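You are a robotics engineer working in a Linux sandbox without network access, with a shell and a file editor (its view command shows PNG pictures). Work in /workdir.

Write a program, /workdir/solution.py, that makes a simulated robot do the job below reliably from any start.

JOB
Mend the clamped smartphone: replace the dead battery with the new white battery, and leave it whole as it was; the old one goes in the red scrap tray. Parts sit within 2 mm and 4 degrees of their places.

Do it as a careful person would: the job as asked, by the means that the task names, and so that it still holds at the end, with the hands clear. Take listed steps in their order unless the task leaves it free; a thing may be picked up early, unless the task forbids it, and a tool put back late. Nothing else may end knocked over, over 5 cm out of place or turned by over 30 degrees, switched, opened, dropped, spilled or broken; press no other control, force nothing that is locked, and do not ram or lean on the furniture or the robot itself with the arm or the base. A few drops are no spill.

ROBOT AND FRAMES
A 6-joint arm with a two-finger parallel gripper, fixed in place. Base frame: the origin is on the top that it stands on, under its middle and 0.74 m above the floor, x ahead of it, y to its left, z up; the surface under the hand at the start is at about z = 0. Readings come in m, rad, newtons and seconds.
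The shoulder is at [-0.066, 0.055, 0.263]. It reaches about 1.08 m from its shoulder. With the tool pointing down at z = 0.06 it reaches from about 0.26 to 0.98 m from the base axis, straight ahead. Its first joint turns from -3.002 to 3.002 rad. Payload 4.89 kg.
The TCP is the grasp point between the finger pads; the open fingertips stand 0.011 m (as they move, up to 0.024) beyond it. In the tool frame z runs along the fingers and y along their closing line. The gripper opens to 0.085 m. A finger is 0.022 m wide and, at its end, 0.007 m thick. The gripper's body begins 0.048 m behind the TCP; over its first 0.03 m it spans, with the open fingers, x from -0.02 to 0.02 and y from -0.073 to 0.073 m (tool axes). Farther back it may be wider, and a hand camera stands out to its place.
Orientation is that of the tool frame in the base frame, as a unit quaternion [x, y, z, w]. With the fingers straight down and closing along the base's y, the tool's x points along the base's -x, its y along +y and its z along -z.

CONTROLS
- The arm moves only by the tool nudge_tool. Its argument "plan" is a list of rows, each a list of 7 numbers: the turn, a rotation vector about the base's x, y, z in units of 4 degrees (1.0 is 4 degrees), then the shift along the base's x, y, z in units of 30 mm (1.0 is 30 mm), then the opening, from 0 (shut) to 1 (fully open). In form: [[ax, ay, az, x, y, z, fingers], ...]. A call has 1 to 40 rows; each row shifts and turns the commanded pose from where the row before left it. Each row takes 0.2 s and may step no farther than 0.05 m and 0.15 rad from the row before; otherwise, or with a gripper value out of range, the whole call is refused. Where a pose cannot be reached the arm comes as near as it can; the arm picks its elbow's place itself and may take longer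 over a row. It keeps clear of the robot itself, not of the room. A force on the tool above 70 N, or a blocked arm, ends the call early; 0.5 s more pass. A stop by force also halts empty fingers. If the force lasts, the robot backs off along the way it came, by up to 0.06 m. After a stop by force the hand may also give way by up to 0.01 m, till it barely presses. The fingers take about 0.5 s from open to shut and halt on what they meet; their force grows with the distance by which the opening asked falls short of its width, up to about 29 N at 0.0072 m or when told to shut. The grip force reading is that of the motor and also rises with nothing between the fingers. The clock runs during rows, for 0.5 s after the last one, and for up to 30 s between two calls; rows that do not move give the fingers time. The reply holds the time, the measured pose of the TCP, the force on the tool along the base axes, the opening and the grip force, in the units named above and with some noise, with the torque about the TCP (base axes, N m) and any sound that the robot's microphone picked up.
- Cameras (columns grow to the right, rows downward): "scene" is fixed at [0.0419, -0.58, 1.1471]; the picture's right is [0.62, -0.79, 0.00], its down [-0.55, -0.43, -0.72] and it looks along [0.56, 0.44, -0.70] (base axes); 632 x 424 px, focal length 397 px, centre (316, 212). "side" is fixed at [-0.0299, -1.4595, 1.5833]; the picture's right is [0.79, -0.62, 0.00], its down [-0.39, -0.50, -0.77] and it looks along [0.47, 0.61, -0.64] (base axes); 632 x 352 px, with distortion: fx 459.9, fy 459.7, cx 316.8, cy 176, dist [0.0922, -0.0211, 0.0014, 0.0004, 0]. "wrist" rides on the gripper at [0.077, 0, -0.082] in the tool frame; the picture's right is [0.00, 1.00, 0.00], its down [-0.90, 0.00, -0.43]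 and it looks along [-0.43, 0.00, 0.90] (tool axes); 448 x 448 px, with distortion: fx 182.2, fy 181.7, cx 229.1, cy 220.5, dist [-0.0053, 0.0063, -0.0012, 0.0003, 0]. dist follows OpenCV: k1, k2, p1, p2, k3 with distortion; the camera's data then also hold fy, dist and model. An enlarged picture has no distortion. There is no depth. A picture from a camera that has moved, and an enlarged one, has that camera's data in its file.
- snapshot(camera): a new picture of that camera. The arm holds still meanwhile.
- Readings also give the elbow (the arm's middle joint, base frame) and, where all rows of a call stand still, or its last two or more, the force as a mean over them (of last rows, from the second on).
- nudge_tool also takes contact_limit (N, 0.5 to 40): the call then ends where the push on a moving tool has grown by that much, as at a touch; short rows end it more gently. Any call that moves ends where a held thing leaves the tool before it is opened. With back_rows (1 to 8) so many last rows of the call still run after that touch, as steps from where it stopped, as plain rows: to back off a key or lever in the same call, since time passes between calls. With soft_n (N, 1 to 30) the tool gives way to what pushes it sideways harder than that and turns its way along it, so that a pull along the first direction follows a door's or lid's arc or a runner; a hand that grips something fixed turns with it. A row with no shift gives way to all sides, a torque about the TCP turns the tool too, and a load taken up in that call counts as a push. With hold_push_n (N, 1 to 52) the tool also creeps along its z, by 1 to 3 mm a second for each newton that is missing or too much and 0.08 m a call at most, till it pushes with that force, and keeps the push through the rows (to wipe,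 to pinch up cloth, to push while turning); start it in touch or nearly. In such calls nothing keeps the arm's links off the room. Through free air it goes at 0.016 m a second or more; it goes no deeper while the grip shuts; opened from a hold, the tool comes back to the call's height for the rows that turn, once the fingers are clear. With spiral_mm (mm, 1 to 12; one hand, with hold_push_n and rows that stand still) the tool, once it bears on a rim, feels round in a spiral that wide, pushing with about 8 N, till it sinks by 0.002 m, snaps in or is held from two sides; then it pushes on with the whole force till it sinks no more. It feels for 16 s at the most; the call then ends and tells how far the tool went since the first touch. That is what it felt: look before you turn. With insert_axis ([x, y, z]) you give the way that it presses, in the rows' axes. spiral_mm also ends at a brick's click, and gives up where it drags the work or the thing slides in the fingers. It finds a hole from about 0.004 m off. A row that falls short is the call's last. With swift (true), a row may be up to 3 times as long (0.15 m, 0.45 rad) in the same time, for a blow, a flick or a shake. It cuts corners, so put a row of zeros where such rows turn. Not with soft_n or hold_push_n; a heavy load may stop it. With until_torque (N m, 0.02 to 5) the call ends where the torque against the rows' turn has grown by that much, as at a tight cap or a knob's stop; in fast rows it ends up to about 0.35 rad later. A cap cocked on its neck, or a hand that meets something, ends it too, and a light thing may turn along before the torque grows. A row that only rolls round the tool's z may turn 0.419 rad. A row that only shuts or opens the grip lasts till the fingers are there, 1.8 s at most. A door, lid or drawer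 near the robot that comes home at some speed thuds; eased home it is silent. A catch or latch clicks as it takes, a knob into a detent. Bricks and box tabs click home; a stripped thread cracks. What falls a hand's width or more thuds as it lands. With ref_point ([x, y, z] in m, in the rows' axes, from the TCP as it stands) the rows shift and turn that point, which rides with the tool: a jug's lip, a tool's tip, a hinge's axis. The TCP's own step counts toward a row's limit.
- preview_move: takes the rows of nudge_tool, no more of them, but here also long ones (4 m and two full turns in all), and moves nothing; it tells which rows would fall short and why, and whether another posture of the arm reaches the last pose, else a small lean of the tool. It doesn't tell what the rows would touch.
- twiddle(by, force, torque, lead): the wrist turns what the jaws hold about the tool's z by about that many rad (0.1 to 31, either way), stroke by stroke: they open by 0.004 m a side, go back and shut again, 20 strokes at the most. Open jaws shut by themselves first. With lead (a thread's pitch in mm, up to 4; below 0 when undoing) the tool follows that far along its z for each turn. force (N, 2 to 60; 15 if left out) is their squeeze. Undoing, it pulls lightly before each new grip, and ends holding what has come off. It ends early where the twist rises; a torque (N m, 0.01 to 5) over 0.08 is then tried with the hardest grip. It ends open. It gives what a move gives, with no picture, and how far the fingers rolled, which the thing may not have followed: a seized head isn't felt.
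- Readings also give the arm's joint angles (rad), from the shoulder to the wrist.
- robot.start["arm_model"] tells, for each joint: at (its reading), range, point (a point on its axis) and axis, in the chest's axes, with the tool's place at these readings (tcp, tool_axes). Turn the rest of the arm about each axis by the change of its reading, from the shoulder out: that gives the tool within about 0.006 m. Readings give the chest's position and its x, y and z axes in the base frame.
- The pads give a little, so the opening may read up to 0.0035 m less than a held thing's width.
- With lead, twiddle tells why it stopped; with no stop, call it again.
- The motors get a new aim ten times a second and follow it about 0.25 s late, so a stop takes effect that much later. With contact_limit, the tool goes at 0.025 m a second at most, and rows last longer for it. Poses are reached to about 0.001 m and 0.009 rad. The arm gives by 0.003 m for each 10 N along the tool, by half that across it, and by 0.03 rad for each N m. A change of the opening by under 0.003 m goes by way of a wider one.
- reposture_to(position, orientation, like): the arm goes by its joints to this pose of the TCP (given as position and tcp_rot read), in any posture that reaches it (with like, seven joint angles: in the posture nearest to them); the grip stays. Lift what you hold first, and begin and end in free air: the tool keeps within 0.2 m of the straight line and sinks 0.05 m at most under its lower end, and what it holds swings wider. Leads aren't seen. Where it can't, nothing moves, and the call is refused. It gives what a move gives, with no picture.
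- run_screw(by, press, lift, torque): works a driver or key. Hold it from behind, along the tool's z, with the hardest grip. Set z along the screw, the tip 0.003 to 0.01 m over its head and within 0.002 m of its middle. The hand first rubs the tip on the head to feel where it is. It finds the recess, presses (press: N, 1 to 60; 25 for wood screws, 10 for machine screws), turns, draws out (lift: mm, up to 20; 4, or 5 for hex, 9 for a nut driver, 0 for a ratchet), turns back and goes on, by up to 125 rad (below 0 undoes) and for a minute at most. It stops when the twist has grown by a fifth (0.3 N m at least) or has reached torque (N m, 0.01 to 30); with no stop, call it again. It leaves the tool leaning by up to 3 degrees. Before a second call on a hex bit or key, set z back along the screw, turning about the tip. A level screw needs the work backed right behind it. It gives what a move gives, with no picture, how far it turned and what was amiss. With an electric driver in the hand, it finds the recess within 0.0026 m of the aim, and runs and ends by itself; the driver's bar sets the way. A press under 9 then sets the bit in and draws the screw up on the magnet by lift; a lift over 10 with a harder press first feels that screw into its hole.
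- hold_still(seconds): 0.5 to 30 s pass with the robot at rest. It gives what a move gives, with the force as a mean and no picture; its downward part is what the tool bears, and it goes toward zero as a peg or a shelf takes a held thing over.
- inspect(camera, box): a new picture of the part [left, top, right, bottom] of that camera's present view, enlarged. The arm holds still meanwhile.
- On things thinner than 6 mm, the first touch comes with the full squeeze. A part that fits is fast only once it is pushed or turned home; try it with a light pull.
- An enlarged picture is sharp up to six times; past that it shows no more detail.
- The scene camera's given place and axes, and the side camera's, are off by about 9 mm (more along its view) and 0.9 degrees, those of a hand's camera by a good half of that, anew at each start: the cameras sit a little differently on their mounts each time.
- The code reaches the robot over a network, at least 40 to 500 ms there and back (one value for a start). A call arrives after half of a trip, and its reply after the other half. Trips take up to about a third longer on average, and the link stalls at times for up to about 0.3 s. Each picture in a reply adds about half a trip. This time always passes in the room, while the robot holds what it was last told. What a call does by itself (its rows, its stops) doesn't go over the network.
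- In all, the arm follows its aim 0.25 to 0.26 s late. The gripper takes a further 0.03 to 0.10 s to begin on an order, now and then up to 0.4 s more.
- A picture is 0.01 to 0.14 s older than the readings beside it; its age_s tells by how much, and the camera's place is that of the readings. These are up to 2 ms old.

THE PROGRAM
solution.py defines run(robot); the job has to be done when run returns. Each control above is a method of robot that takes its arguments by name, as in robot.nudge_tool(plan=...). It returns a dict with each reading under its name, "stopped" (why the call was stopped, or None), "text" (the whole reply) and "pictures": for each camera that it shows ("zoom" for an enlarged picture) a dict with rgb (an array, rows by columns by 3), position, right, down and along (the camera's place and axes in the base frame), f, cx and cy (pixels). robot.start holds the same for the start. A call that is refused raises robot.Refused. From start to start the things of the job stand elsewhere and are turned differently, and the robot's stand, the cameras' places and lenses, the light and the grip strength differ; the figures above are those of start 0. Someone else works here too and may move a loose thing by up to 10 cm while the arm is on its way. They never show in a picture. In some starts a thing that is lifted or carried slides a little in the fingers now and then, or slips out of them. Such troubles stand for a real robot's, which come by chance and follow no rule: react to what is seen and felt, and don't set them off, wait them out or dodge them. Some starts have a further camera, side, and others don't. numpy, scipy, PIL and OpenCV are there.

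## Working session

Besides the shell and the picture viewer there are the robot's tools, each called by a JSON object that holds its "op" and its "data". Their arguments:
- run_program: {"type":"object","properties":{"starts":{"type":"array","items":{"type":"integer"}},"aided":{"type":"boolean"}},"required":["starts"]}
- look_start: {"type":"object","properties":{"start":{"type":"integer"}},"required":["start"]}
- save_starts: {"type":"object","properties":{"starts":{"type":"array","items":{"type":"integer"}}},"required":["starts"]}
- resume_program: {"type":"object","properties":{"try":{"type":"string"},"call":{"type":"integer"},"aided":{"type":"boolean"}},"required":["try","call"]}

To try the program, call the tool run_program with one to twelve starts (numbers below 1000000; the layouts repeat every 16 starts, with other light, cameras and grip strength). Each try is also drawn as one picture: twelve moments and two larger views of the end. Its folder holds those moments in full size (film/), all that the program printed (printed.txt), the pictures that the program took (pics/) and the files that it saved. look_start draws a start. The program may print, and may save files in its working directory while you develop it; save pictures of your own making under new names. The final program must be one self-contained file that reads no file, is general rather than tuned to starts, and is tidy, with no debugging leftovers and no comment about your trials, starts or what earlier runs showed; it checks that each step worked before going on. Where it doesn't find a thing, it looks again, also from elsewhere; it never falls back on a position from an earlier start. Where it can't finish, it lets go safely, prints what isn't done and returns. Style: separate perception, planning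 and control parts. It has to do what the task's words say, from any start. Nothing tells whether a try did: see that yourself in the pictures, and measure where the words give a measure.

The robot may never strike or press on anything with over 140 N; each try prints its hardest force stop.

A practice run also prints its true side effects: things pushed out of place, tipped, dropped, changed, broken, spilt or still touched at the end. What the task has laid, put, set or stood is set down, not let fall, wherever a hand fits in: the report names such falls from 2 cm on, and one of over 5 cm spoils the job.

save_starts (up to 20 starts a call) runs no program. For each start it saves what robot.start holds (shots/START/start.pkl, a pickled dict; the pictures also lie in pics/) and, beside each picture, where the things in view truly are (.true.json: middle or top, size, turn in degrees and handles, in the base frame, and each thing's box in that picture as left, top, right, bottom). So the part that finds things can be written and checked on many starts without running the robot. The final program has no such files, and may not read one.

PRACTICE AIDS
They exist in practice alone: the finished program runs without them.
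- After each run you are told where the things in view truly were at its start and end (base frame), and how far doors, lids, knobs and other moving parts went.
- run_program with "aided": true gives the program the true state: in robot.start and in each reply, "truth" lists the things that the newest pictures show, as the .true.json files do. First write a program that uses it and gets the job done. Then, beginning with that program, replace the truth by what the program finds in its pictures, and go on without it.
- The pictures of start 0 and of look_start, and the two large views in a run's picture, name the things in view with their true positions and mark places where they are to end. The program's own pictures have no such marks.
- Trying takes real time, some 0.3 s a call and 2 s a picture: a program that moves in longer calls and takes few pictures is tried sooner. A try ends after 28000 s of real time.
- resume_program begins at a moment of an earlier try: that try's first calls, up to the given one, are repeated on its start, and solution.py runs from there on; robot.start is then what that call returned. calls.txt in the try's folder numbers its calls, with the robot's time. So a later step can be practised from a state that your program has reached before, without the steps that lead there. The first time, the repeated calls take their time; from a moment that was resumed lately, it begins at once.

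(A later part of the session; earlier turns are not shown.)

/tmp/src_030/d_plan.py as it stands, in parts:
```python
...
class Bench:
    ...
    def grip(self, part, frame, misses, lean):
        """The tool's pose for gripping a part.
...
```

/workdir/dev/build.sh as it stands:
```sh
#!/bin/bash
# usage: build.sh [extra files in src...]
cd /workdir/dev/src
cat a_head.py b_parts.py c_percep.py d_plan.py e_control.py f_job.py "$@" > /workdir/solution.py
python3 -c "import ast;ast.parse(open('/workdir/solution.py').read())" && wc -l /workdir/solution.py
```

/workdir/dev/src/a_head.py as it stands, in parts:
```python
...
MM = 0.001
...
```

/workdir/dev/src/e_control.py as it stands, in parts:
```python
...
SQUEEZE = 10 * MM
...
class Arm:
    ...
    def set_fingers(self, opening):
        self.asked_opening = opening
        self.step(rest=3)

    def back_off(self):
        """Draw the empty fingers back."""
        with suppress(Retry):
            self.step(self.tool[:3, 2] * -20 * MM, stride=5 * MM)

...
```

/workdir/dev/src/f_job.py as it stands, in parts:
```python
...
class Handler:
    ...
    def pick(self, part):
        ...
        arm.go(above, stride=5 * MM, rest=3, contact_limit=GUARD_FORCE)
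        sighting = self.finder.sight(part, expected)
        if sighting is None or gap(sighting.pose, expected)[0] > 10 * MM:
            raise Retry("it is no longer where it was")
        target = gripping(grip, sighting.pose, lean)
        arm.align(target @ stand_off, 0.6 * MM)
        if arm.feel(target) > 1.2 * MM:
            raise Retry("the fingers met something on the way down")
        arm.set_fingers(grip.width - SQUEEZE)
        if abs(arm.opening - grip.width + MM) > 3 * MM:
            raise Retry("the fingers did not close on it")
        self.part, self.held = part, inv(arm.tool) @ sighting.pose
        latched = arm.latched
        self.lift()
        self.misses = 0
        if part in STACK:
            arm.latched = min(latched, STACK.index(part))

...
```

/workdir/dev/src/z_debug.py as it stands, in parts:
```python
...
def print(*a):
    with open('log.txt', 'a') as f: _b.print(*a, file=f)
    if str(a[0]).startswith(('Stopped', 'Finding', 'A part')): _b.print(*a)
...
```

View /workdir/runs/036_start30/film.png

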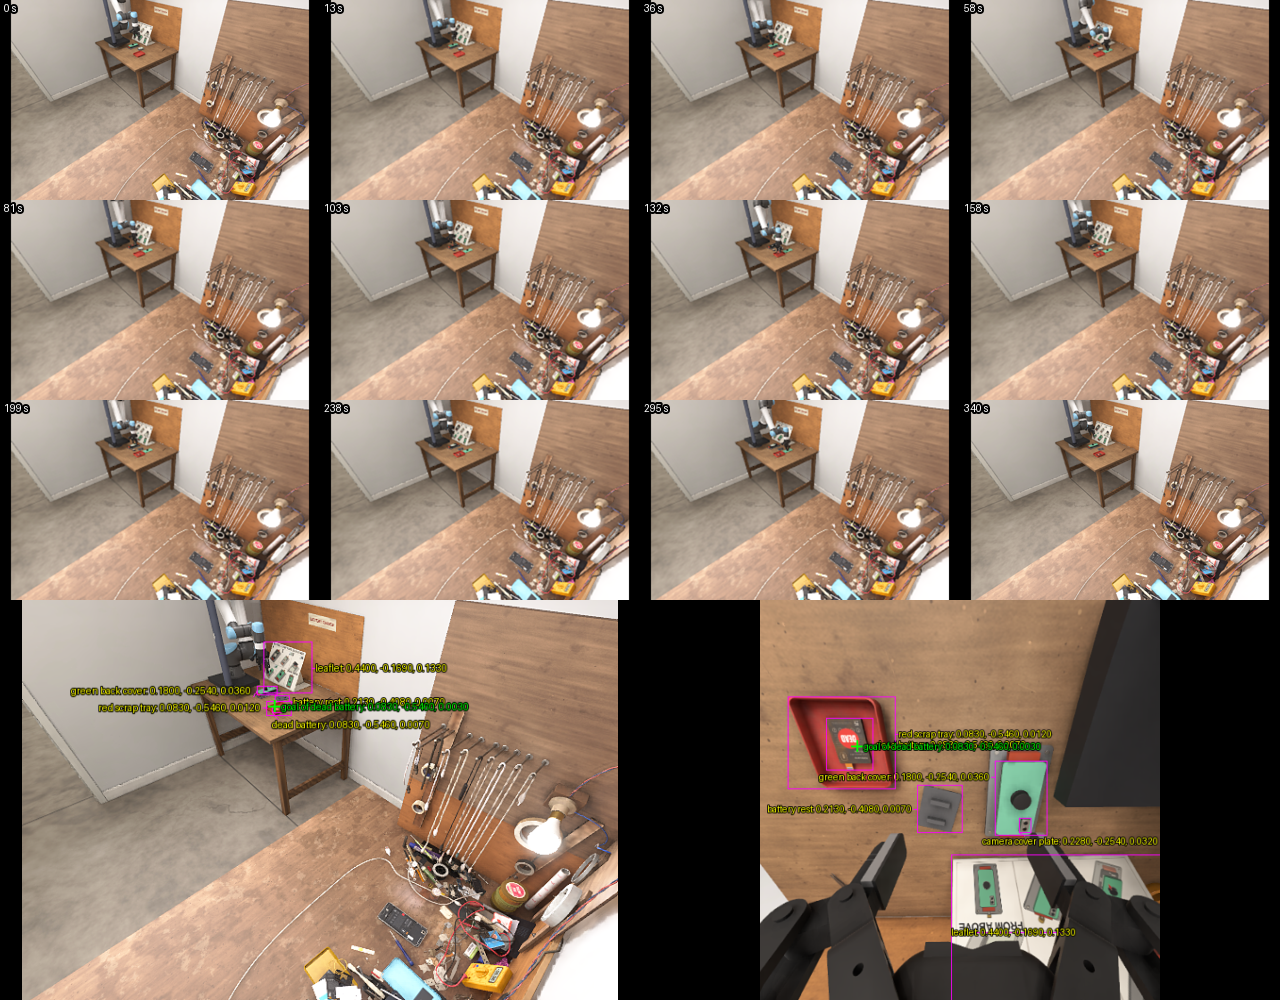

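```bash
cd /workdir/dev/src; cat > x4.py <<'E'


def run(robot):
    print(robot.start["text"])
    o = lambda mm: [0, 0, 0, 0, 0, 0, mm / 85]
    r = robot.nudge_tool(plan=[o(46)] * 3)
    print(r["text"])
E
cd ..; ./build.sh x4.py; grep -h -B1 "fingers 46" /workdir/runs/03[0-6]_start*/log.txt | grep -A1 "feel short" | grep -v '^--' | paste - - | cut -c1-190 | head -50
```

```text
1215 /workdir/solution.py
    feel short -0.3 lateral [0.05 0.59] F [-0.05  0.17 -0.1 ]	    fingers 46 -> 55.6 ff 25.0 F [ 1.32 -0.13  0.49] z 46.1
    feel short -0.0 lateral [ 0.24 -0.3 ] F [-0.29  0.05  0.13]	    fingers 46 -> 54.9 ff 24.5 F [0.36 0.02 0.37] z 34.7
    feel short -0.1 lateral [-0.24 -0.37] F [-0.02 -0.14  0.09]	    fingers 46 -> 55.6 ff 19.0 F [-0.66  0.2   0.75] z 46.0
    feel short -0.4 lateral [-0.09  0.46] F [-0.09  0.02 -0.03]	    fingers 46 -> 55.7 ff 19.2 F [-0.22 -0.02  0.66] z 34.3
    feel short -0.2 lateral [-0.1  -0.01] F [-0.29  0.07  0.  ]	    fingers 46 -> 55.5 ff 17.4 F [ 0.11 -0.28  2.07] z 46.3
    feel short -0.7 lateral [-0.05  0.31] F [ 0.01  0.2  -0.18]	    fingers 46 -> 55.4 ff 17.1 F [-0.13 -0.08  0.63] z 35.6
    feel short 0.0 lateral [ 0.29 -0.32] F [0.06 0.07 0.12]	    fingers 46 -> 55.2 ff 22.7 F [0.11 0.14 0.71] z 46.3
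    feel short 0.5 lateral [-0.61  0.  ] F [-0.15 -0.04 -0.19]	    fingers 46 -> 55.2 ff 22.3 F [-0.35  0.03  0.34] z 35.2
    feel short 0.1 lateral [-0.47  0.  ] F [-0.09 -0.23 -0.11]	    fingers 46 -> 55.5 ff 19.7 F [-0.29 -0.25  0.28] z 46.4
    feel short 0.0 lateral [-0.22  0.05] F [ 0.03  0.22 -0.05]	    fingers 46 -> 55.8 ff 19.4 F [-0.27 -0.3   1.12] z 34.9
    feel short -0.2 lateral [-0.59  0.1 ] F [ 0.13 -0.44  0.  ]	    fingers 46 -> 55.8 ff 33.1 F [0.01 0.29 0.71] z 34.9
    feel short -0.5 lateral [ 0.26 -0.37] F [ 0.24 -0.17  0.03]	    fingers 46 -> 55.6 ff 25.4 F [-0.29 -0.18  1.05] z 45.9
    feel short -0.3 lateral [-0.23  0.23] F [ 0.08 -0.12  0.05]	    fingers 46 -> 55.2 ff 24.1 F [-0.17  0.12  0.19] z 34.4
    feel short 0.0 lateral [ 0.75 -0.2 ] F [-0.49  0.26  0.01]	    fingers 46 -> 54.9 ff 31.8 F [-0.3   0.15  0.56] z 45.1
    feel short -0.1 lateral [ 0.73 -0.32] F [-0.08 -0.27 -0.02]	    fingers 46 -> 55.6 ff 32.0 F [ 0.47 -0.08  0.67] z 34.4
    feel short 0.2 lateral [-0.63  0.33] F [-0.1  -0.03 -0.04]	    fingers 46 -> 55.8 ff 17.3 F [-0.05 -0.21  0.3 ] z 46.4
    feel short 0.1 lateral [-0.32  1.2 ] F [-0.27  0.17  0.11]	    fingers 46 -> 55.6 ff 17.5 F [-0.24 -0.12  0.5 ] z 35.0
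    feel short 0.1 lateral [0.28 0.03] F [ 0.19  0.01 -0.01]	    fingers 46 -> 55.3 ff 21.8 F [-0.26 -0.04  0.69] z 46.4
    feel short 0.2 lateral [-0.67  0.43] F [-0.02  0.19 -0.26]	    fingers 46 -> 55.6 ff 21.5 F [0.   0.03 0.42] z 40.0
    feel short 0.5 lateral [ 0.21 -0.38] F [ 0.13 -0.33 -0.16]	    fingers 46 -> 55.6 ff 21.1 F [-0.12 -0.3   0.37] z 35.4
    feel short -0.0 lateral [0.67 0.07] F [ 0.27 -0.11 -0.04]	    fingers 46 -> 54.8 ff 27.0 F [ 1.29 -0.23  0.61] z 46.2
    feel short 0.1 lateral [-0.29  0.26] F [-0.11 -0.02 -0.27]	    fingers 46 -> 55.7 ff 26.7 F [-0.06 -0.02  0.58] z 34.7
    feel short 0.2 lateral [0.28 0.36] F [0.25 0.08 0.18]	    fingers 46 -> 55.2 ff 20.6 F [0.05 0.18 0.49] z 35.0
    feel short -0.0 lateral [ 0.43 -0.08] F [0.38 0.35 0.03]	    fingers 46 -> 55.1 ff 19.0 F [-0.33  0.19  0.77] z 46.2
    feel short -0.5 lateral [-1.17  0.6 ] F [ 0.19 -0.02  0.3 ]	    fingers 46 -> 55.1 ff 18.5 F [ 0.11 -0.27  0.51] z 34.2
    feel short 0.1 lateral [0.6  0.69] F [-0.01  0.05 -0.06]	    fingers 46 -> 55.6 ff 18.0 F [-0.11  0.05  0.47] z 35.0
    feel short -0.4 lateral [-0.08  0.2 ] F [ 0.05 -0.05 -0.21]	    fingers 46 -> 55.3 ff 28.3 F [-0.01 -0.17  0.95] z 34.5
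    feel short 0.2 lateral [ 0.06 -0.52] F [0.02 0.03 0.63]	    fingers 46 -> 55.1 ff 31.5 F [0.17 0.3  0.44] z 34.7
    feel short 0.2 lateral [-0.49  0.1 ] F [-0.07 -0.29 -0.36]	    fingers 46 -> 55.7 ff 20.9 F [ 0.   -0.25  0.57] z 35.2
    feel short -0.2 lateral [0.01 1.13] F [-0.04  0.1  -0.3 ]	    fingers 46 -> 55.6 ff 30.4 F [ 0.78 -0.25  1.28] z 46.3
    feel short 0.4 lateral [-0.52 -0.2 ] F [-0.18 -0.09  0.08]	    fingers 46 -> 55.3 ff 30.4 F [-0.18  0.05  0.54] z 34.7
    feel short -0.4 lateral [0.1  0.55] F [-0.17 -0.23  0.24]	    fingers 46 -> 55.9 ff 30.4 F [ 1.23 -0.29  0.79] z 46.0
    feel short 0.2 lateral [-0.04  0.15] F [0.06 0.11 0.02]	    fingers 46 -> 55.5 ff 30.8 F [-0.04  0.15  0.62] z 34.8
    feel short -0.0 lateral [0.52 0.06] F [ 0.22  0.05 -0.08]	    fingers 46 -> 55.0 ff 20.2 F [-0.14  0.09  0.15] z 34.7
    feel short 0.2 lateral [-0.05  0.61] F [ 0.34 -0.03  0.15]	    fingers 46 -> 55.1 ff 20.1 F [0.02 0.17 0.64] z 22.4
    feel short -0.1 lateral [-0.51  0.46] F [-0.26  0.15 -0.25]	    fingers 46 -> 55.0 ff 20.2 F [-0.13  0.22  0.41] z 35.1
    feel short -0.1 lateral [-0.44  0.17] F [0.04 0.1  0.21]	    fingers 46 -> 55.2 ff 25.7 F [0.19 0.3  2.34] z 46.0
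    feel short 0.5 lateral [-0.57 -0.88] F [-0.03  0.1   0.02]	    fingers 46 -> 55.3 ff 25.4 F [-0.12 -0.2   0.09] z 34.9
    feel short 0.2 lateral [-0.2  -0.59] F [-0.02  0.07 -0.27]	    fingers 46 -> 55.2 ff 25.1 F [-0.2   0.    0.98] z 21.2
    feel short 0.1 lateral [-0.94  1.09] F [-0.04  0.01  0.07]	    fingers 46 -> 55.3 ff 22.8 F [ 0.27 -0.04  0.41] z 35.0
    feel short 0.2 lateral [-0.61  0.01] F [-0.12 -0.05  0.19]	    fingers 46 -> 55.4 ff 19.8 F [ 0.15 -0.16  0.4 ] z 34.9
```

{"op": "resume_program", "data": {"try": "036_start30", "call": 127}}

```text
start 30: the program ran to its end; ended at 125 s after 1 calls; force stops 0; side effects: mend old is still touched; picture: runs/037_start30/film.png
truly, at the start (base frame, m): white battery middle [0.219, -0.409, 0.017], turned -105.0 degrees; camera cover plate middle [0.228, -0.254, 0.032], turned -90.0 degrees; green back cover middle [0.18, -0.254, 0.036], turned -90.0 degrees; red scrap tray top [0.083, -0.546, 0.003], turned -90.0 degrees; red scrap tray middle [0.083, -0.546, 0.012], turned -90.0 degrees; battery rest middle [0.213, -0.407, 0.007], turned -105.0 degrees
truly, at the end (base frame, m): white battery middle [0.219, -0.409, 0.017], turned -105.0 degrees; camera cover plate middle [0.113, -0.369, 0.003], turned -91.0 degrees; green back cover middle [0.258, -0.527, 0.011], turned -90.0 degrees; dead battery middle [0.175, -0.254, 0.028], turned -90.0 degrees; red scrap tray top [0.083, -0.546, 0.003], turned -90.0 degrees; battery rest middle [0.213, -0.407, 0.007], turned -105.0 degrees; leaflet middle [0.44, -0.169, 0.133], turned -88.0 degrees; red scrap tray middle [0.083, -0.546, 0.012], turned -90.0 degrees
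time_s: 123.3
position: [0.1712, -0.2537, 0.0461]
tcp_rot: [0.003, 0.999, 0.001, -0.052]
force: [0.2, -0.5, -0.4]
mean force: [0.07, 0.14, -0.1]
ft_torque: [-0.03, 0.0, -0.01]
opening: 0.0666
finger_force: 0.0
joint angles: [-1.56, 0.243, 0.0, 2.761, 3.0, 1.676, -1.555]
elbow: [0.0677, -0.1007, 0.6727]
joints allow a turn about the tool's z of: [1.92, 0.0]
chest position: [0.0001, 0.0002, 0.2628]
chest axes: [[1.0, 0.0, 0.0], [0.0, 1.0, 0.0], [0.0, 0.0, 1.0]]
time_s: 124.6
position: [0.1712, -0.2539, 0.0462]
tcp_rot: [-0.002, 0.999, 0.001, -0.052]
force: [1.3, -1.6, 0.1]
mean force: [0.23, -0.45, 0.59]
ft_torque: [-0.04, -0.01, -0.01]
opening: 0.0555
finger_force: 18.3
joint angles: [-1.56, 0.243, 0.0, 2.761, 3.002, 1.676, -1.564]
elbow: [0.0677, -0.1007, 0.6727]
joints allow a turn about the tool's z of: [1.92, 0.0]
chest position: [0.0001, 0.0002, 0.2628]
chest axes: [[1.0, 0.0, 0.0], [0.0, 1.0, 0.0], [0.0, 0.0, 1.0]]
```

```bash
cd /workdir/dev/src; cat > x4.py <<'E'


def run(robot):
    def row(mm, dy=0, dz=0):
        return [0, 0, 0, 0, dy / 30, dz / 30, mm / 85]
    def show(tag, r):
        print(tag, np.round(np.array(r["position"]) * 1000, 1), r.get("mean force"), r["force"], r["opening"], r["finger_force"], r["stopped"], re.findall("heard: (.*)", r["text"]))
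    for dy, dz in ((0, 0), (0, 0), (0, 0), (1, 0), (-2, 0), (1, -0.4), (0, 0), (0, -0.4), (0, 0), (0, -0.4), (0, 0), (0, -0.4), (0, 0)):
        r = robot.nudge_tool(plan=[row(66)] * 2 + [row(66, dy, dz)] + [row(66)] * 3)
        show(f"open {dy} {dz}", r)
        r = robot.nudge_tool(plan=[row(46)] * 3)
        show("   shut", r)
E
cd ..; ./build.sh x4.py
```

```text
1220 /workdir/solution.py
```

{"op": "resume_program", "data": {"try": "036_start30", "call": 127}}

```text
start 30: the program ran to its end; ended at 167 s after 26 calls; force stops 4, the hardest at 70 N; side effects: mend old is still touched; picture: runs/038_start30/film.png
truly, at the start (base frame, m): white battery middle [0.219, -0.409, 0.017], turned -105.0 degrees; camera cover plate middle [0.228, -0.254, 0.032], turned -90.0 degrees; green back cover middle [0.18, -0.254, 0.036], turned -90.0 degrees; red scrap tray top [0.083, -0.546, 0.003], turned -90.0 degrees; red scrap tray middle [0.083, -0.546, 0.012], turned -90.0 degrees; battery rest middle [0.213, -0.407, 0.007], turned -105.0 degrees
truly, at the end (base frame, m): white battery middle [0.219, -0.409, 0.017], turned -105.0 degrees; camera cover plate middle [0.113, -0.369, 0.003], turned -91.0 degrees; green back cover middle [0.258, -0.527, 0.011], turned -90.0 degrees; dead battery middle [0.175, -0.254, 0.028], turned -90.0 degrees; red scrap tray top [0.083, -0.546, 0.003], turned -90.0 degrees; battery rest middle [0.213, -0.407, 0.007], turned -105.0 degrees; leaflet middle [0.44, -0.169, 0.133], turned -88.0 degrees; red scrap tray middle [0.083, -0.546, 0.012], turned -90.0 degrees
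0.1 None []
   shut [ 171.3 -253.7   46.2] [0.29, -0.61, 1.46] [-0.1, -0.3, 3.1] 0.0552 17.7 None ['pop']
open 1 0 [ 171.2 -252.6   46.4] [-0.07, -0.14, -0.17] [-0.1, 0.3, -0.4] 0.067 0.0 None []
   shut [ 171.3 -253.4   46.9] [0.38, -1.84, 1.91] [-1.4, -1.3, 0.3] 0.0553 19.3 None []
open -2 0 [ 171.5 -254.7   46.7] [-0.02, -0.05, 0.02] [0.3, 0.1, -0.2] 0.0666 0.2 None []
   shut [ 171.4 -254.2   46.9] [0.06, 0.52, 1.6] [-0.5, 3.9, 5.5] 0.0558 17.6 None ['snap']
open 1 -0.4 [ 171.9 -253.9   45.9] [0.21, 0.03, -0.11] [0.2, 0.2, -0.6] 0.0667 0.0 None []
   shut [ 172.  -254.2   46.2] [0.07, 0.17, 3.0] [-1.4, -6.0, -4.5] 0.0552 17.4 None []
open 0 0 [ 171.9 -254.1   46. ] [0.09, 0.08, 0.09] [0.8, 0.1, 0.6] 0.0665 0.0 None ['pop']
   shut [ 171.9 -254.2   46.2] [0.26, -0.34, -0.81] [-0.4, -0.3, -0.1] 0.0551 19.3 stopped in row 1: the force on the tool passed its limit at 70 N (the readings are from after the stop); the commanded pose is now the measured one []
open 0 -0.4 [ 172.  -254.2   46.1] [-0.03, 0.07, 0.28] [-0.6, 0.3, -0.1] 0.0666 0.0 None ['snap']
   shut [ 172.  -254.1   46.1] [0.05, -0.08, 0.78] [1.0, 0.2, 4.7] 0.0552 17.4 None []
open 0 0 [ 172.  -254.1   46.1] [0.12, 0.02, 0.0] [0.0, -0.4, 0.1] 0.0666 0.0 None []
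   shut [ 172.  -254.1   46.2] [-0.19, -0.22, -1.35] [-0.1, -4.6, -1.4] 0.0552 19.9 stopped in row 1: the force on the tool passed its limit at 70 N (the readings are from after the stop); the commanded pose is now the measured one []
open 0 -0.4 [ 172.  -254.1   46.1] [-0.19, 0.09, -0.09] [0.5, 0.3, 0.1] 0.0661 0.0 None ['pop']
   shut [ 172.  -253.8   46.4] [-0.4, -0.87, -1.27] [-0.1, -0.2, -0.6] 0.0553 0.7 stopped in row 1: the force on the tool passed its limit at 70 N (the readings are from after the stop); the commanded pose is now the measured one []
open 0 0 [ 172.  -254.    46.2] [-0.04, 0.06, 0.28] [-0.5, 0.3, -1.0] 0.066 0.0 None []
   shut [ 172.1 -254.    46.2] [0.01, 0.11, 1.11] [0.5, -0.1, -0.2] 0.0555 18.4 None []
open 0 -0.4 [ 172.1 -254.1   46.3] [-0.07, -0.03, -0.31] [-0.5, -0.3, 0.8] 0.0665 0.1 None []
   shut [ 172.1 -254.    46.1] [0.05, 0.73, 2.11] [-0.4, 1.8, 3.2] 0.0554 17.9 None ['snap']
open 0 0 [ 172.1 -254.    46. ] [-0.11, -0.15, 0.16] [-0.4, 0.1, -0.3] 0.067 0.2 None ['pop']
   shut [ 172.1 -254.    46.2] [-0.7, -0.36, -1.63] [0.5, 1.5, 7.2] 0.0552 17.8 stopped in row 1: the force on the tool passed its limit at 70 N (the readings are from after the stop); the commanded pose is now the measured one ['snap']
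```

```bash
cd /workdir/dev/src; cat > x4.py <<'E'


def run(robot):
    def row(mm, dy=0, dz=0):
        return [0, 0, 0, 0, dy / 30, dz / 30, mm / 85]
    def trial(tag, plan, n=8, dz=0):
        out = []
        if dz: robot.nudge_tool(plan=[row(66)] * 2 + [row(66, 0, dz)] + [row(66)] * 3)
        for k in range(n):
            r0 = robot.nudge_tool(plan=[row(66)] * 2 + [row(66, (0.6, -0.6)[k % 2])] + [row(66)] * 2)
            r = robot.nudge_tool(plan=plan)
            out.append(f"{'STOP ' if r['stopped'] else ''}{norm(r['force']):.0f}{''.join(h[0] for h in re.findall('heard: (.*)', r0['text'] + chr(10) + r['text']))}")
        print(tag, round(r0["position"][2] * 1000, 1), r["finger_force"], out)
    trial("fast", [row(46)] * 3)
    trial("steps", [row(61), row(57.5), row(54), row(50.5), row(46), row(46)])
    trial("soft", [row(51)] * 3)
    trial("fast+0.7", [row(46)] * 3, dz=0.7)
    trial("fast+1.4", [row(46)] * 3, dz=0.7)
E
cd ..; ./build.sh x4.py
```

```text
1226 /workdir/solution.py
```

{"op": "resume_program", "data": {"try": "036_start30", "call": 127}}

```text
start 30: the program ran to its end; ended at 255 s after 82 calls; force stops 6, the hardest at 70 N; side effects: mend old is still touched; picture: runs/039_start30/film.png
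truly, at the start (base frame, m): white battery middle [0.219, -0.409, 0.017], turned -105.0 degrees; camera cover plate middle [0.228, -0.254, 0.032], turned -90.0 degrees; green back cover middle [0.18, -0.254, 0.036], turned -90.0 degrees; red scrap tray top [0.083, -0.546, 0.003], turned -90.0 degrees; red scrap tray middle [0.083, -0.546, 0.012], turned -90.0 degrees; battery rest middle [0.213, -0.407, 0.007], turned -105.0 degrees
truly, at the end (base frame, m): white battery middle [0.219, -0.409, 0.017], turned -105.0 degrees; camera cover plate middle [0.113, -0.369, 0.003], turned -91.0 degrees; green back cover middle [0.258, -0.527, 0.011], turned -90.0 degrees; dead battery middle [0.175, -0.254, 0.029], turned -90.0 degrees; red scrap tray top [0.083, -0.546, 0.003], turned -90.0 degrees; battery rest middle [0.213, -0.407, 0.007], turned -105.0 degrees; leaflet middle [0.44, -0.169, 0.133], turned -88.0 degrees; red scrap tray middle [0.083, -0.546, 0.012], turned -90.0 degrees
fast 46.3 19.2 ['5p', '1', '4s', '9', '3ps', 'STOP 1p', '4s', '1']
steps 46.4 21.4 ['11', '3s', '4p', '5s', '3ps', '2', '2p', '2s']
soft 46.4 12.0 ['0p', '7', '3s', '2', '2p', '1', '1', '1sp']
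fast+0.7 46.2 19.1 ['3', '2s', 'STOP 1p', '3s', '1', 'STOP 1p', 'STOP 1', '1']
fast+1.4 46.3 17.4 ['5s', '3', '2', 'STOP 1p', '5s', 'STOP 1p', '1', '1']
```

```bash
cd /workdir/dev/src; python3 - <<'E'
s=open('x4.py').read()
s=s[:s.index('    trial("fast", ')]+'''    for _ in range(2):
        trial("steps4", [row(62), row(58), row(54), row(50), row(46), row(46)], 14)
        trial("two", [row(53), row(46), row(46)], 14)
        trial("fast", [row(46)] * 3, 8)
'''
open('x4.py','w').write(s)
E
cd ..; ./build.sh x4.py
```

```text
1225 /workdir/solution.py
```

{"op": "resume_program", "data": {"try": "036_start30", "call": 127}}

```text
start 30: the program ran to its end; ended at 388 s after 144 calls; force stops 1, the hardest at 70 N; side effects: mend old is still touched; picture: runs/040_start30/film.png
truly, at the start (base frame, m): white battery middle [0.219, -0.409, 0.017], turned -105.0 degrees; camera cover plate middle [0.228, -0.254, 0.032], turned -90.0 degrees; green back cover middle [0.18, -0.254, 0.036], turned -90.0 degrees; red scrap tray top [0.083, -0.546, 0.003], turned -90.0 degrees; red scrap tray middle [0.083, -0.546, 0.012], turned -90.0 degrees; battery rest middle [0.213, -0.407, 0.007], turned -105.0 degrees
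truly, at the end (base frame, m): white battery middle [0.219, -0.409, 0.017], turned -105.0 degrees; camera cover plate middle [0.113, -0.369, 0.003], turned -91.0 degrees; green back cover middle [0.258, -0.527, 0.011], turned -90.0 degrees; dead battery middle [0.175, -0.253, 0.028], turned -90.0 degrees; red scrap tray top [0.083, -0.546, 0.003], turned -90.0 degrees; battery rest middle [0.213, -0.407, 0.007], turned -105.0 degrees; leaflet middle [0.44, -0.169, 0.133], turned -88.0 degrees; red scrap tray middle [0.083, -0.546, 0.012], turned -90.0 degrees
steps4 46.3 20.7 ['4', '0p', '6s', '2', '6p', '1s', '1p', '6s', '1p', '3s', '20', '2p', '4s', '1']
two 45.7 20.8 ['1p', '1sp', '3s', '2', '1p', '2s', '1p', '3s', '2p', '1s', '3', '1', '1', '1p']
fast 47.1 21.0 ['0', '1s', '3p', 'STOP 0', '3s', '1p', '1', '5s']
steps4 47.0 21.7 ['4', '6ps', '5', '5ps', '3ps', '1', '4p', '3s', '4', '4', '20', '3ps', '0p', '2s']
two 47.1 20.5 ['1p', '4s', '2ps', '1p', '3s', '1p', '0', '4s', '3', '1p', '5', '5s', '4', '3']
fast 47.0 17.0 ['1p', '2s', '4ps', '0p', '1sp', '8sp', '3', '1sp']
```

```bash
cd /workdir/dev/src; python3 - <<'E'
p='e_control.py'; s=open(p).read()
s=s.replace('''    def back_off(self):''','''    def grasp(self, width):
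        """Close the fingers on a thing, lightly at first. True if they find it as wide as that."""
        self.set_fingers(width - SQUEEZE / 3)
        self.set_fingers(width - SQUEEZE)
        return abs(self.opening - width + MM) < 3 * MM

    def back_off(self):''')
open(p,'w').write(s)
p='f_job.py'; s=open(p).read()
s=s.replace('''        arm.set_fingers(grip.width - SQUEEZE)
        if abs(arm.opening - grip.width + MM) > 3 * MM:
''','''        if not arm.grasp(grip.width):
''')
open(p,'w').write(s)
E
cd ..; ./build.sh z_debug.py; grep -h -E "heard|\['(pop|snap)" /workdir/runs/036_start{29,31,37}/log.txt | sed -E 's/.*(\[[0-9.]+\]).* o ([0-9.]+) (\[[^]]*\]).*/\1 \2 \3/' | paste - - - - - - 
```

```text
1270 /workdir/solution.py
[49.1] 0.031 ['pop']	[95.6] 0.0151 ['pop']	[147.9] 0.0551 ['pop']	[211.6] 0.0551 ['snap']	[213.0] 0.0551 ['pop']	[221.8] 0.0037 ['snap']
[285.1] 0.0151 ['snap']	[346.2] 0.0306 ['snap']	[47.0] 0.0307 ['pop']	[83.2] 0.0149 ['pop']	[123.9] 0.0554 ['pop']	[186.3] 0.0553 ['snap']
[235.5] 0.0148 ['snap']	[292.5] 0.0308 ['snap']	[298.2] 0.0407 ['pop']	[305.6] 0.0041 ['snap']	[59.2] 0.0308 ['pop']	[111.0] 0.015 ['pop']
[168.8] 0.0554 ['pop']	[249.7] 0.0039 ['snap']	[309.9] 0.004 ['snap']	[380.4] 0.0039 ['snap']		
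```

{"op": "run_program", "data": {"starts": [46,53,62,69,78,85,56,41,42,43,44,45]}}

```text
start 46: the program ran to its end; ended at 429 s after 330 calls; force stops 0; side effects: none; picture: runs/041_start46/film.png
truly, at the start (base frame, m): white battery middle [0.219, -0.409, 0.017], turned -105.0 degrees; camera cover plate middle [0.228, -0.254, 0.032], turned -90.0 degrees; green back cover middle [0.18, -0.254, 0.036], turned -90.0 degrees; red scrap tray top [0.084, -0.546, 0.003], turned -90.0 degrees; leaflet middle [0.44, -0.169, 0.133], turned -88.0 degrees; battery rest middle [0.213, -0.407, 0.007], turned -105.0 degrees
truly, at the end (base frame, m): white battery middle [0.175, -0.254, 0.028], turned -90.0 degrees; camera cover plate middle [0.228, -0.254, 0.032], turned -90.0 degrees; green back cover middle [0.18, -0.254, 0.036], turned -90.0 degrees; dead battery middle [0.083, -0.547, 0.007], turned -90.0 degrees; red scrap tray top [0.084, -0.546, 0.003], turned -90.0 degrees; battery rest middle [0.213, -0.407, 0.007], turned -105.0 degrees; red scrap tray middle [0.084, -0.546, 0.012], turned -90.0 degrees; leaflet middle [0.44, -0.169, 0.133], turned -88.0 degrees

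start 53: the program ran to its end; ended at 444 s after 372 calls; force stops 0; side effects: none; picture: runs/041_start53/film.png
truly, at the start (base frame, m): white battery middle [0.198, -0.42, 0.017], turned -75.0 degrees; green back cover middle [0.18, -0.254, 0.036], turned -90.0 degrees; red scrap tray top [0.184, -0.56, 0.003], turned -88.0 degrees; leaflet middle [0.417, -0.296, 0.133], turned -95.0 degrees
truly, at the end (base frame, m): white battery middle [0.175, -0.254, 0.028], turned -90.0 degrees; camera cover plate middle [0.228, -0.254, 0.032], turned -89.0 degrees; green back cover middle [0.18, -0.254, 0.036], turned -90.0 degrees; dead battery middle [0.182, -0.561, 0.007], turned -88.0 degrees; red scrap tray top [0.184, -0.56, 0.003], turned -88.0 degrees; battery rest middle [0.192, -0.422, 0.007], turned -75.0 degrees; red scrap tray middle [0.184, -0.56, 0.012], turned -88.0 degrees; leaflet middle [0.417, -0.296, 0.133], turned -95.0 degrees
Finding the phone: a move was stopped (stopped in row 10: the force on the tool changed by as much as was asked; the commanded pose now lies on the row's line, as far along as the tool got).

start 62: the program ran to its end; ended at 14 s after 30 calls; force stops 0; side effects: none; picture: runs/041_start62/film.png
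truly, at the start (base frame, m): white battery middle [0.219, -0.409, 0.017], turned -105.0 degrees; camera cover plate middle [0.228, -0.254, 0.032], turned -90.0 degrees; green back cover middle [0.18, -0.254, 0.036], turned -90.0 degrees; red scrap tray top [0.084, -0.546, 0.003], turned -90.0 degrees; leaflet middle [0.44, -0.169, 0.133], turned -88.0 degrees; battery rest middle [0.213, -0.407, 0.007], turned -105.0 degrees; red scrap tray middle [0.084, -0.546, 0.012], turned -90.0 degrees; steel tweezers middle [0.455, -0.674, 0.002], turned -70.0 degrees
truly, at the end (base frame, m): white battery middle [0.219, -0.409, 0.017], turned -105.0 degrees; camera cover plate middle [0.228, -0.254, 0.032], turned -90.0 degrees; green back cover middle [0.18, -0.254, 0.036], turned -90.0 degrees; red scrap tray top [0.084, -0.546, 0.003], turned -90.0 degrees; battery rest middle [0.213, -0.407, 0.007], turned -105.0 degrees; red scrap tray middle [0.084, -0.546, 0.012], turned -90.0 degrees; leaflet middle [0.44, -0.169, 0.133], turned -88.0 degrees
Finding the phone: there is no way to it.
Finding the phone: there is no way to it.
Finding the phone: there is no way to it.
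Stopped: the phone could not be measured. Not done: take off the back cover; take off the camera cover plate; put the dead battery in the scrap tray; fit the new battery; fit the camera cover plate; fit the back cover; leave the dead battery in the scrap tray.

start 69: the program ran to its end; ended at 435 s after 332 calls; force stops 0; side effects: none; picture: runs/041_start69/film.png
truly, at the start (base frame, m): white battery middle [0.198, -0.42, 0.017], turned -75.0 degrees; camera cover plate middle [0.228, -0.254, 0.032], turned -90.0 degrees; green back cover middle [0.18, -0.254, 0.036], turned -90.0 degrees; red scrap tray top [0.184, -0.56, 0.003], turned -88.0 degrees; leaflet middle [0.417, -0.296, 0.133], turned -95.0 degrees; battery rest middle [0.192, -0.422, 0.007], turned -75.0 degrees
truly, at the end (base frame, m): white battery middle [0.175, -0.254, 0.028], turned -90.0 degrees; camera cover plate middle [0.228, -0.254, 0.032], turned -90.0 degrees; green back cover middle [0.18, -0.254, 0.036], turned -90.0 degrees; dead battery middle [0.184, -0.56, 0.007], turned -89.0 degrees; red scrap tray top [0.184, -0.561, 0.003], turned -88.0 degrees; battery rest middle [0.192, -0.422, 0.007], turned -75.0 degrees; red scrap tray middle [0.184, -0.561, 0.012], turned -88.0 degrees; leaflet middle [0.417, -0.296, 0.133], turned -95.0 degrees

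start 78: the program ran to its end; ended at 419 s after 354 calls; force stops 0; side effects: none; picture: runs/041_start78/film.png
truly, at the start (base frame, m): white battery middle [0.219, -0.409, 0.017], turned -105.0 degrees; camera cover plate middle [0.228, -0.254, 0.032], turned -90.0 degrees; green back cover middle [0.18, -0.254, 0.036], turned -90.0 degrees; red scrap tray top [0.084, -0.546, 0.003], turned -90.0 degrees; leaflet middle [0.44, -0.169, 0.133], turned -88.0 degrees; battery rest middle [0.213, -0.407, 0.007], turned -105.0 degrees
truly, at the end (base frame, m): white battery middle [0.175, -0.254, 0.028], turned -90.0 degrees; camera cover plate middle [0.228, -0.254, 0.032], turned -90.0 degrees; green back cover middle [0.18, -0.254, 0.036], turned -90.0 degrees; dead battery middle [0.083, -0.546, 0.007], turned -90.0 degrees; red scrap tray top [0.084, -0.546, 0.003], turned -90.0 degrees; battery rest middle [0.213, -0.407, 0.007], turned -105.0 degrees; red scrap tray middle [0.084, -0.546, 0.012], turned -90.0 degrees; leaflet middle [0.44, -0.169, 0.133], turned -88.0 degrees

start 85: the program ran to its end; ended at 379 s after 346 calls; force stops 0; side effects: none; picture: runs/041_start85/film.png
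truly, at the start (base frame, m): white battery middle [0.198, -0.42, 0.017], turned -75.0 degrees; camera cover plate middle [0.228, -0.254, 0.032], turned -90.0 degrees; green back cover middle [0.18, -0.254, 0.036], turned -90.0 degrees; red scrap tray top [0.184, -0.56, 0.003], turned -88.0 degrees; leaflet middle [0.417, -0.296, 0.133], turned -95.0 degrees; battery rest middle [0.192, -0.422, 0.007], turned -75.0 degrees; red scrap tray middle [0.184, -0.56, 0.012], turned -88.0 degrees; steel tweezers middle [0.455, -0.674, 0.002], turned -70.0 degrees
truly, at the end (base frame, m): white battery middle [0.175, -0.254, 0.028], turned -90.0 degrees; camera cover plate middle [0.228, -0.254, 0.032], turned -90.0 degrees; green back cover middle [0.18, -0.254, 0.036], turned -90.0 degrees; dead battery middle [0.183, -0.559, 0.007], turned -88.0 degrees; red scrap tray top [0.184, -0.56, 0.003], turned -88.0 degrees; battery rest middle [0.192, -0.422, 0.007], turned -75.0 degrees; red scrap tray middle [0.184, -0.56, 0.012], turned -88.0 degrees; leaflet middle [0.417, -0.296, 0.133], turned -95.0 degrees

start 56: the program ran to its end; ended at 546 s after 414 calls; force stops 0; side effects: none; picture: runs/041_start56/film.png
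truly, at the start (base frame, m): white battery middle [0.278, -0.358, 0.017], turned -64.0 degrees; camera cover plate middle [0.328, -0.204, 0.032], turned -90.0 degrees; green back cover middle [0.28, -0.204, 0.036], turned -90.0 degrees; red scrap tray top [0.239, -0.523, 0.003], turned -79.0 degrees; leaflet middle [0.486, -0.295, 0.133], turned -93.0 degrees; red scrap tray middle [0.239, -0.523, 0.012], turned -79.0 degrees; battery rest middle [0.272, -0.361, 0.007], turned -64.0 degrees; steel tweezers middle [0.555, -0.624, 0.002], turned -70.0 degrees
truly, at the end (base frame, m): white battery middle [0.275, -0.204, 0.028], turned -90.0 degrees; camera cover plate middle [0.328, -0.204, 0.032], turned -90.0 degrees; green back cover middle [0.28, -0.204, 0.036], turned -90.0 degrees; dead battery middle [0.239, -0.522, 0.007], turned -79.0 degrees; red scrap tray top [0.239, -0.523, 0.003], turned -79.0 degrees; battery rest middle [0.272, -0.361, 0.007], turned -64.0 degrees; leaflet middle [0.486, -0.295, 0.133], turned -93.0 degrees; red scrap tray middle [0.239, -0.523, 0.012], turned -79.0 degrees

start 41: the program ran to its end; ended at 457 s after 336 calls; force stops 0; side effects: none; picture: runs/041_start41/film.png
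truly, at the start (base frame, m): white battery middle [0.403, 0.305, 0.017], turned -32.0 degrees; camera cover plate middle [0.254, 0.328, 0.032], turned 0.0 degrees; green back cover middle [0.254, 0.28, 0.036], turned 0.0 degrees; red scrap tray top [0.591, 0.336, 0.003], turned -26.0 degrees; leaflet middle [0.182, 0.533, 0.133], turned 12.0 degrees; amber tape roll middle [-0.166, 0.575, 0.01], turned 0.0 degrees
truly, at the end (base frame, m): camera cover plate middle [0.254, 0.328, 0.032], turned 0.0 degrees; green back cover middle [0.254, 0.28, 0.036], turned 0.0 degrees; dead battery middle [0.593, 0.337, 0.007], turned -26.0 degrees; red scrap tray top [0.591, 0.336, 0.003], turned -26.0 degrees; battery rest middle [0.4, 0.299, 0.007], turned -32.0 degrees; red scrap tray middle [0.591, 0.336, 0.012], turned -26.0 degrees; leaflet middle [0.182, 0.533, 0.133], turned 12.0 degrees

start 42: the program ran to its end; ended at 315 s after 276 calls; force stops 0; side effects: none; picture: runs/041_start42/film.png
truly, at the start (base frame, m): white battery middle [0.438, 0.265, 0.017], turned -32.0 degrees; camera cover plate middle [0.303, 0.328, 0.032], turned 0.0 degrees; green back cover middle [0.303, 0.28, 0.036], turned 0.0 degrees; red scrap tray top [0.627, 0.327, 0.003], turned -30.0 degrees; battery rest middle [0.435, 0.26, 0.007], turned -32.0 degrees; red scrap tray middle [0.627, 0.327, 0.012], turned -30.0 degrees; leaflet middle [0.263, 0.508, 0.133], turned 10.0 degrees
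truly, at the end (base frame, m): white battery middle [0.303, 0.275, 0.028], turned 0.0 degrees; camera cover plate middle [0.303, 0.328, 0.032], turned 0.0 degrees; green back cover middle [0.303, 0.28, 0.036], turned 0.0 degrees; dead battery middle [0.628, 0.327, 0.007], turned -30.0 degrees; red scrap tray top [0.627, 0.327, 0.003], turned -30.0 degrees; battery rest middle [0.435, 0.26, 0.007], turned -32.0 degrees; red scrap tray middle [0.627, 0.327, 0.012], turned -30.0 degrees; leaflet middle [0.263, 0.508, 0.133], turned 10.0 degrees

start 43: the program ran to its end; ended at 387 s after 326 calls; force stops 0; side effects: none; picture: runs/041_start43/film.png
truly, at the start (base frame, m): white battery middle [0.556, 0.263, 0.017], turned -7.0 degrees; camera cover plate middle [0.404, 0.278, 0.032], turned 0.0 degrees; green back cover middle [0.404, 0.23, 0.036], turned 0.0 degrees; red scrap tray top [0.723, 0.231, 0.003], turned -7.0 degrees; amber tape roll middle [-0.016, 0.525, 0.01], turned 0.0 degrees; leaflet middle [0.459, 0.497, 0.133], turned -4.0 degrees
truly, at the end (base frame, m): white battery middle [0.404, 0.225, 0.028], turned 0.0 degrees; camera cover plate middle [0.404, 0.278, 0.032], turned 0.0 degrees; green back cover middle [0.404, 0.23, 0.036], turned 0.0 degrees; dead battery middle [0.722, 0.232, 0.007], turned -7.0 degrees; red scrap tray top [0.723, 0.231, 0.003], turned -7.0 degrees; battery rest middle [0.556, 0.257, 0.007], turned -7.0 degrees; red scrap tray middle [0.723, 0.231, 0.012], turned -7.0 degrees; leaflet middle [0.459, 0.497, 0.133], turned -4.0 degrees

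start 44: the program ran to its end; ended at 384 s after 286 calls; force stops 0; side effects: none; picture: runs/041_start44/film.png
truly, at the start (base frame, m): white battery middle [0.45, 0.252, 0.017], turned -13.0 degrees; camera cover plate middle [0.303, 0.278, 0.032], turned 0.0 degrees; green back cover middle [0.303, 0.23, 0.036], turned 0.0 degrees; red scrap tray top [0.586, 0.275, 0.003], turned -8.0 degrees
truly, at the end (base frame, m): white battery middle [0.303, 0.225, 0.028], turned 0.0 degrees; camera cover plate middle [0.303, 0.278, 0.032], turned 0.0 degrees; green back cover middle [0.303, 0.23, 0.036], turned 0.0 degrees; dead battery middle [0.586, 0.274, 0.007], turned -8.0 degrees; red scrap tray top [0.586, 0.275, 0.003], turned -8.0 degrees; battery rest middle [0.449, 0.246, 0.007], turned -13.0 degrees; red scrap tray middle [0.586, 0.275, 0.012], turned -8.0 degrees; leaflet middle [0.33, 0.494, 0.133], turned -5.0 degrees

start 45: the program ran to its end; ended at 424 s after 367 calls; force stops 0; side effects: none; picture: runs/041_start45/film.png
truly, at the start (base frame, m): white battery middle [0.559, 0.157, 0.017], turned -22.0 degrees; camera cover plate middle [0.404, 0.228, 0.032], turned 0.0 degrees; green back cover middle [0.404, 0.18, 0.036], turned 0.0 degrees; red scrap tray top [0.705, 0.235, 0.003], turned 5.0 degrees; leaflet middle [0.491, 0.453, 0.133], turned 6.0 degrees; battery rest middle [0.557, 0.151, 0.007], turned -22.0 degrees; red scrap tray middle [0.705, 0.235, 0.012], turned 5.0 degrees
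truly, at the end (base frame, m): white battery middle [0.404, 0.175, 0.028], turned 0.0 degrees; camera cover plate middle [0.404, 0.228, 0.032], turned 1.0 degrees; green back cover middle [0.404, 0.18, 0.036], turned 0.0 degrees; dead battery middle [0.703, 0.235, 0.007], turned 5.0 degrees; red scrap tray top [0.705, 0.235, 0.003], turned 5.0 degrees; battery rest middle [0.557, 0.151, 0.007], turned -22.0 degrees; red scrap tray middle [0.705, 0.235, 0.012], turned 5.0 degrees; leaflet middle [0.491, 0.453, 0.133], turned 6.0 degrees
```

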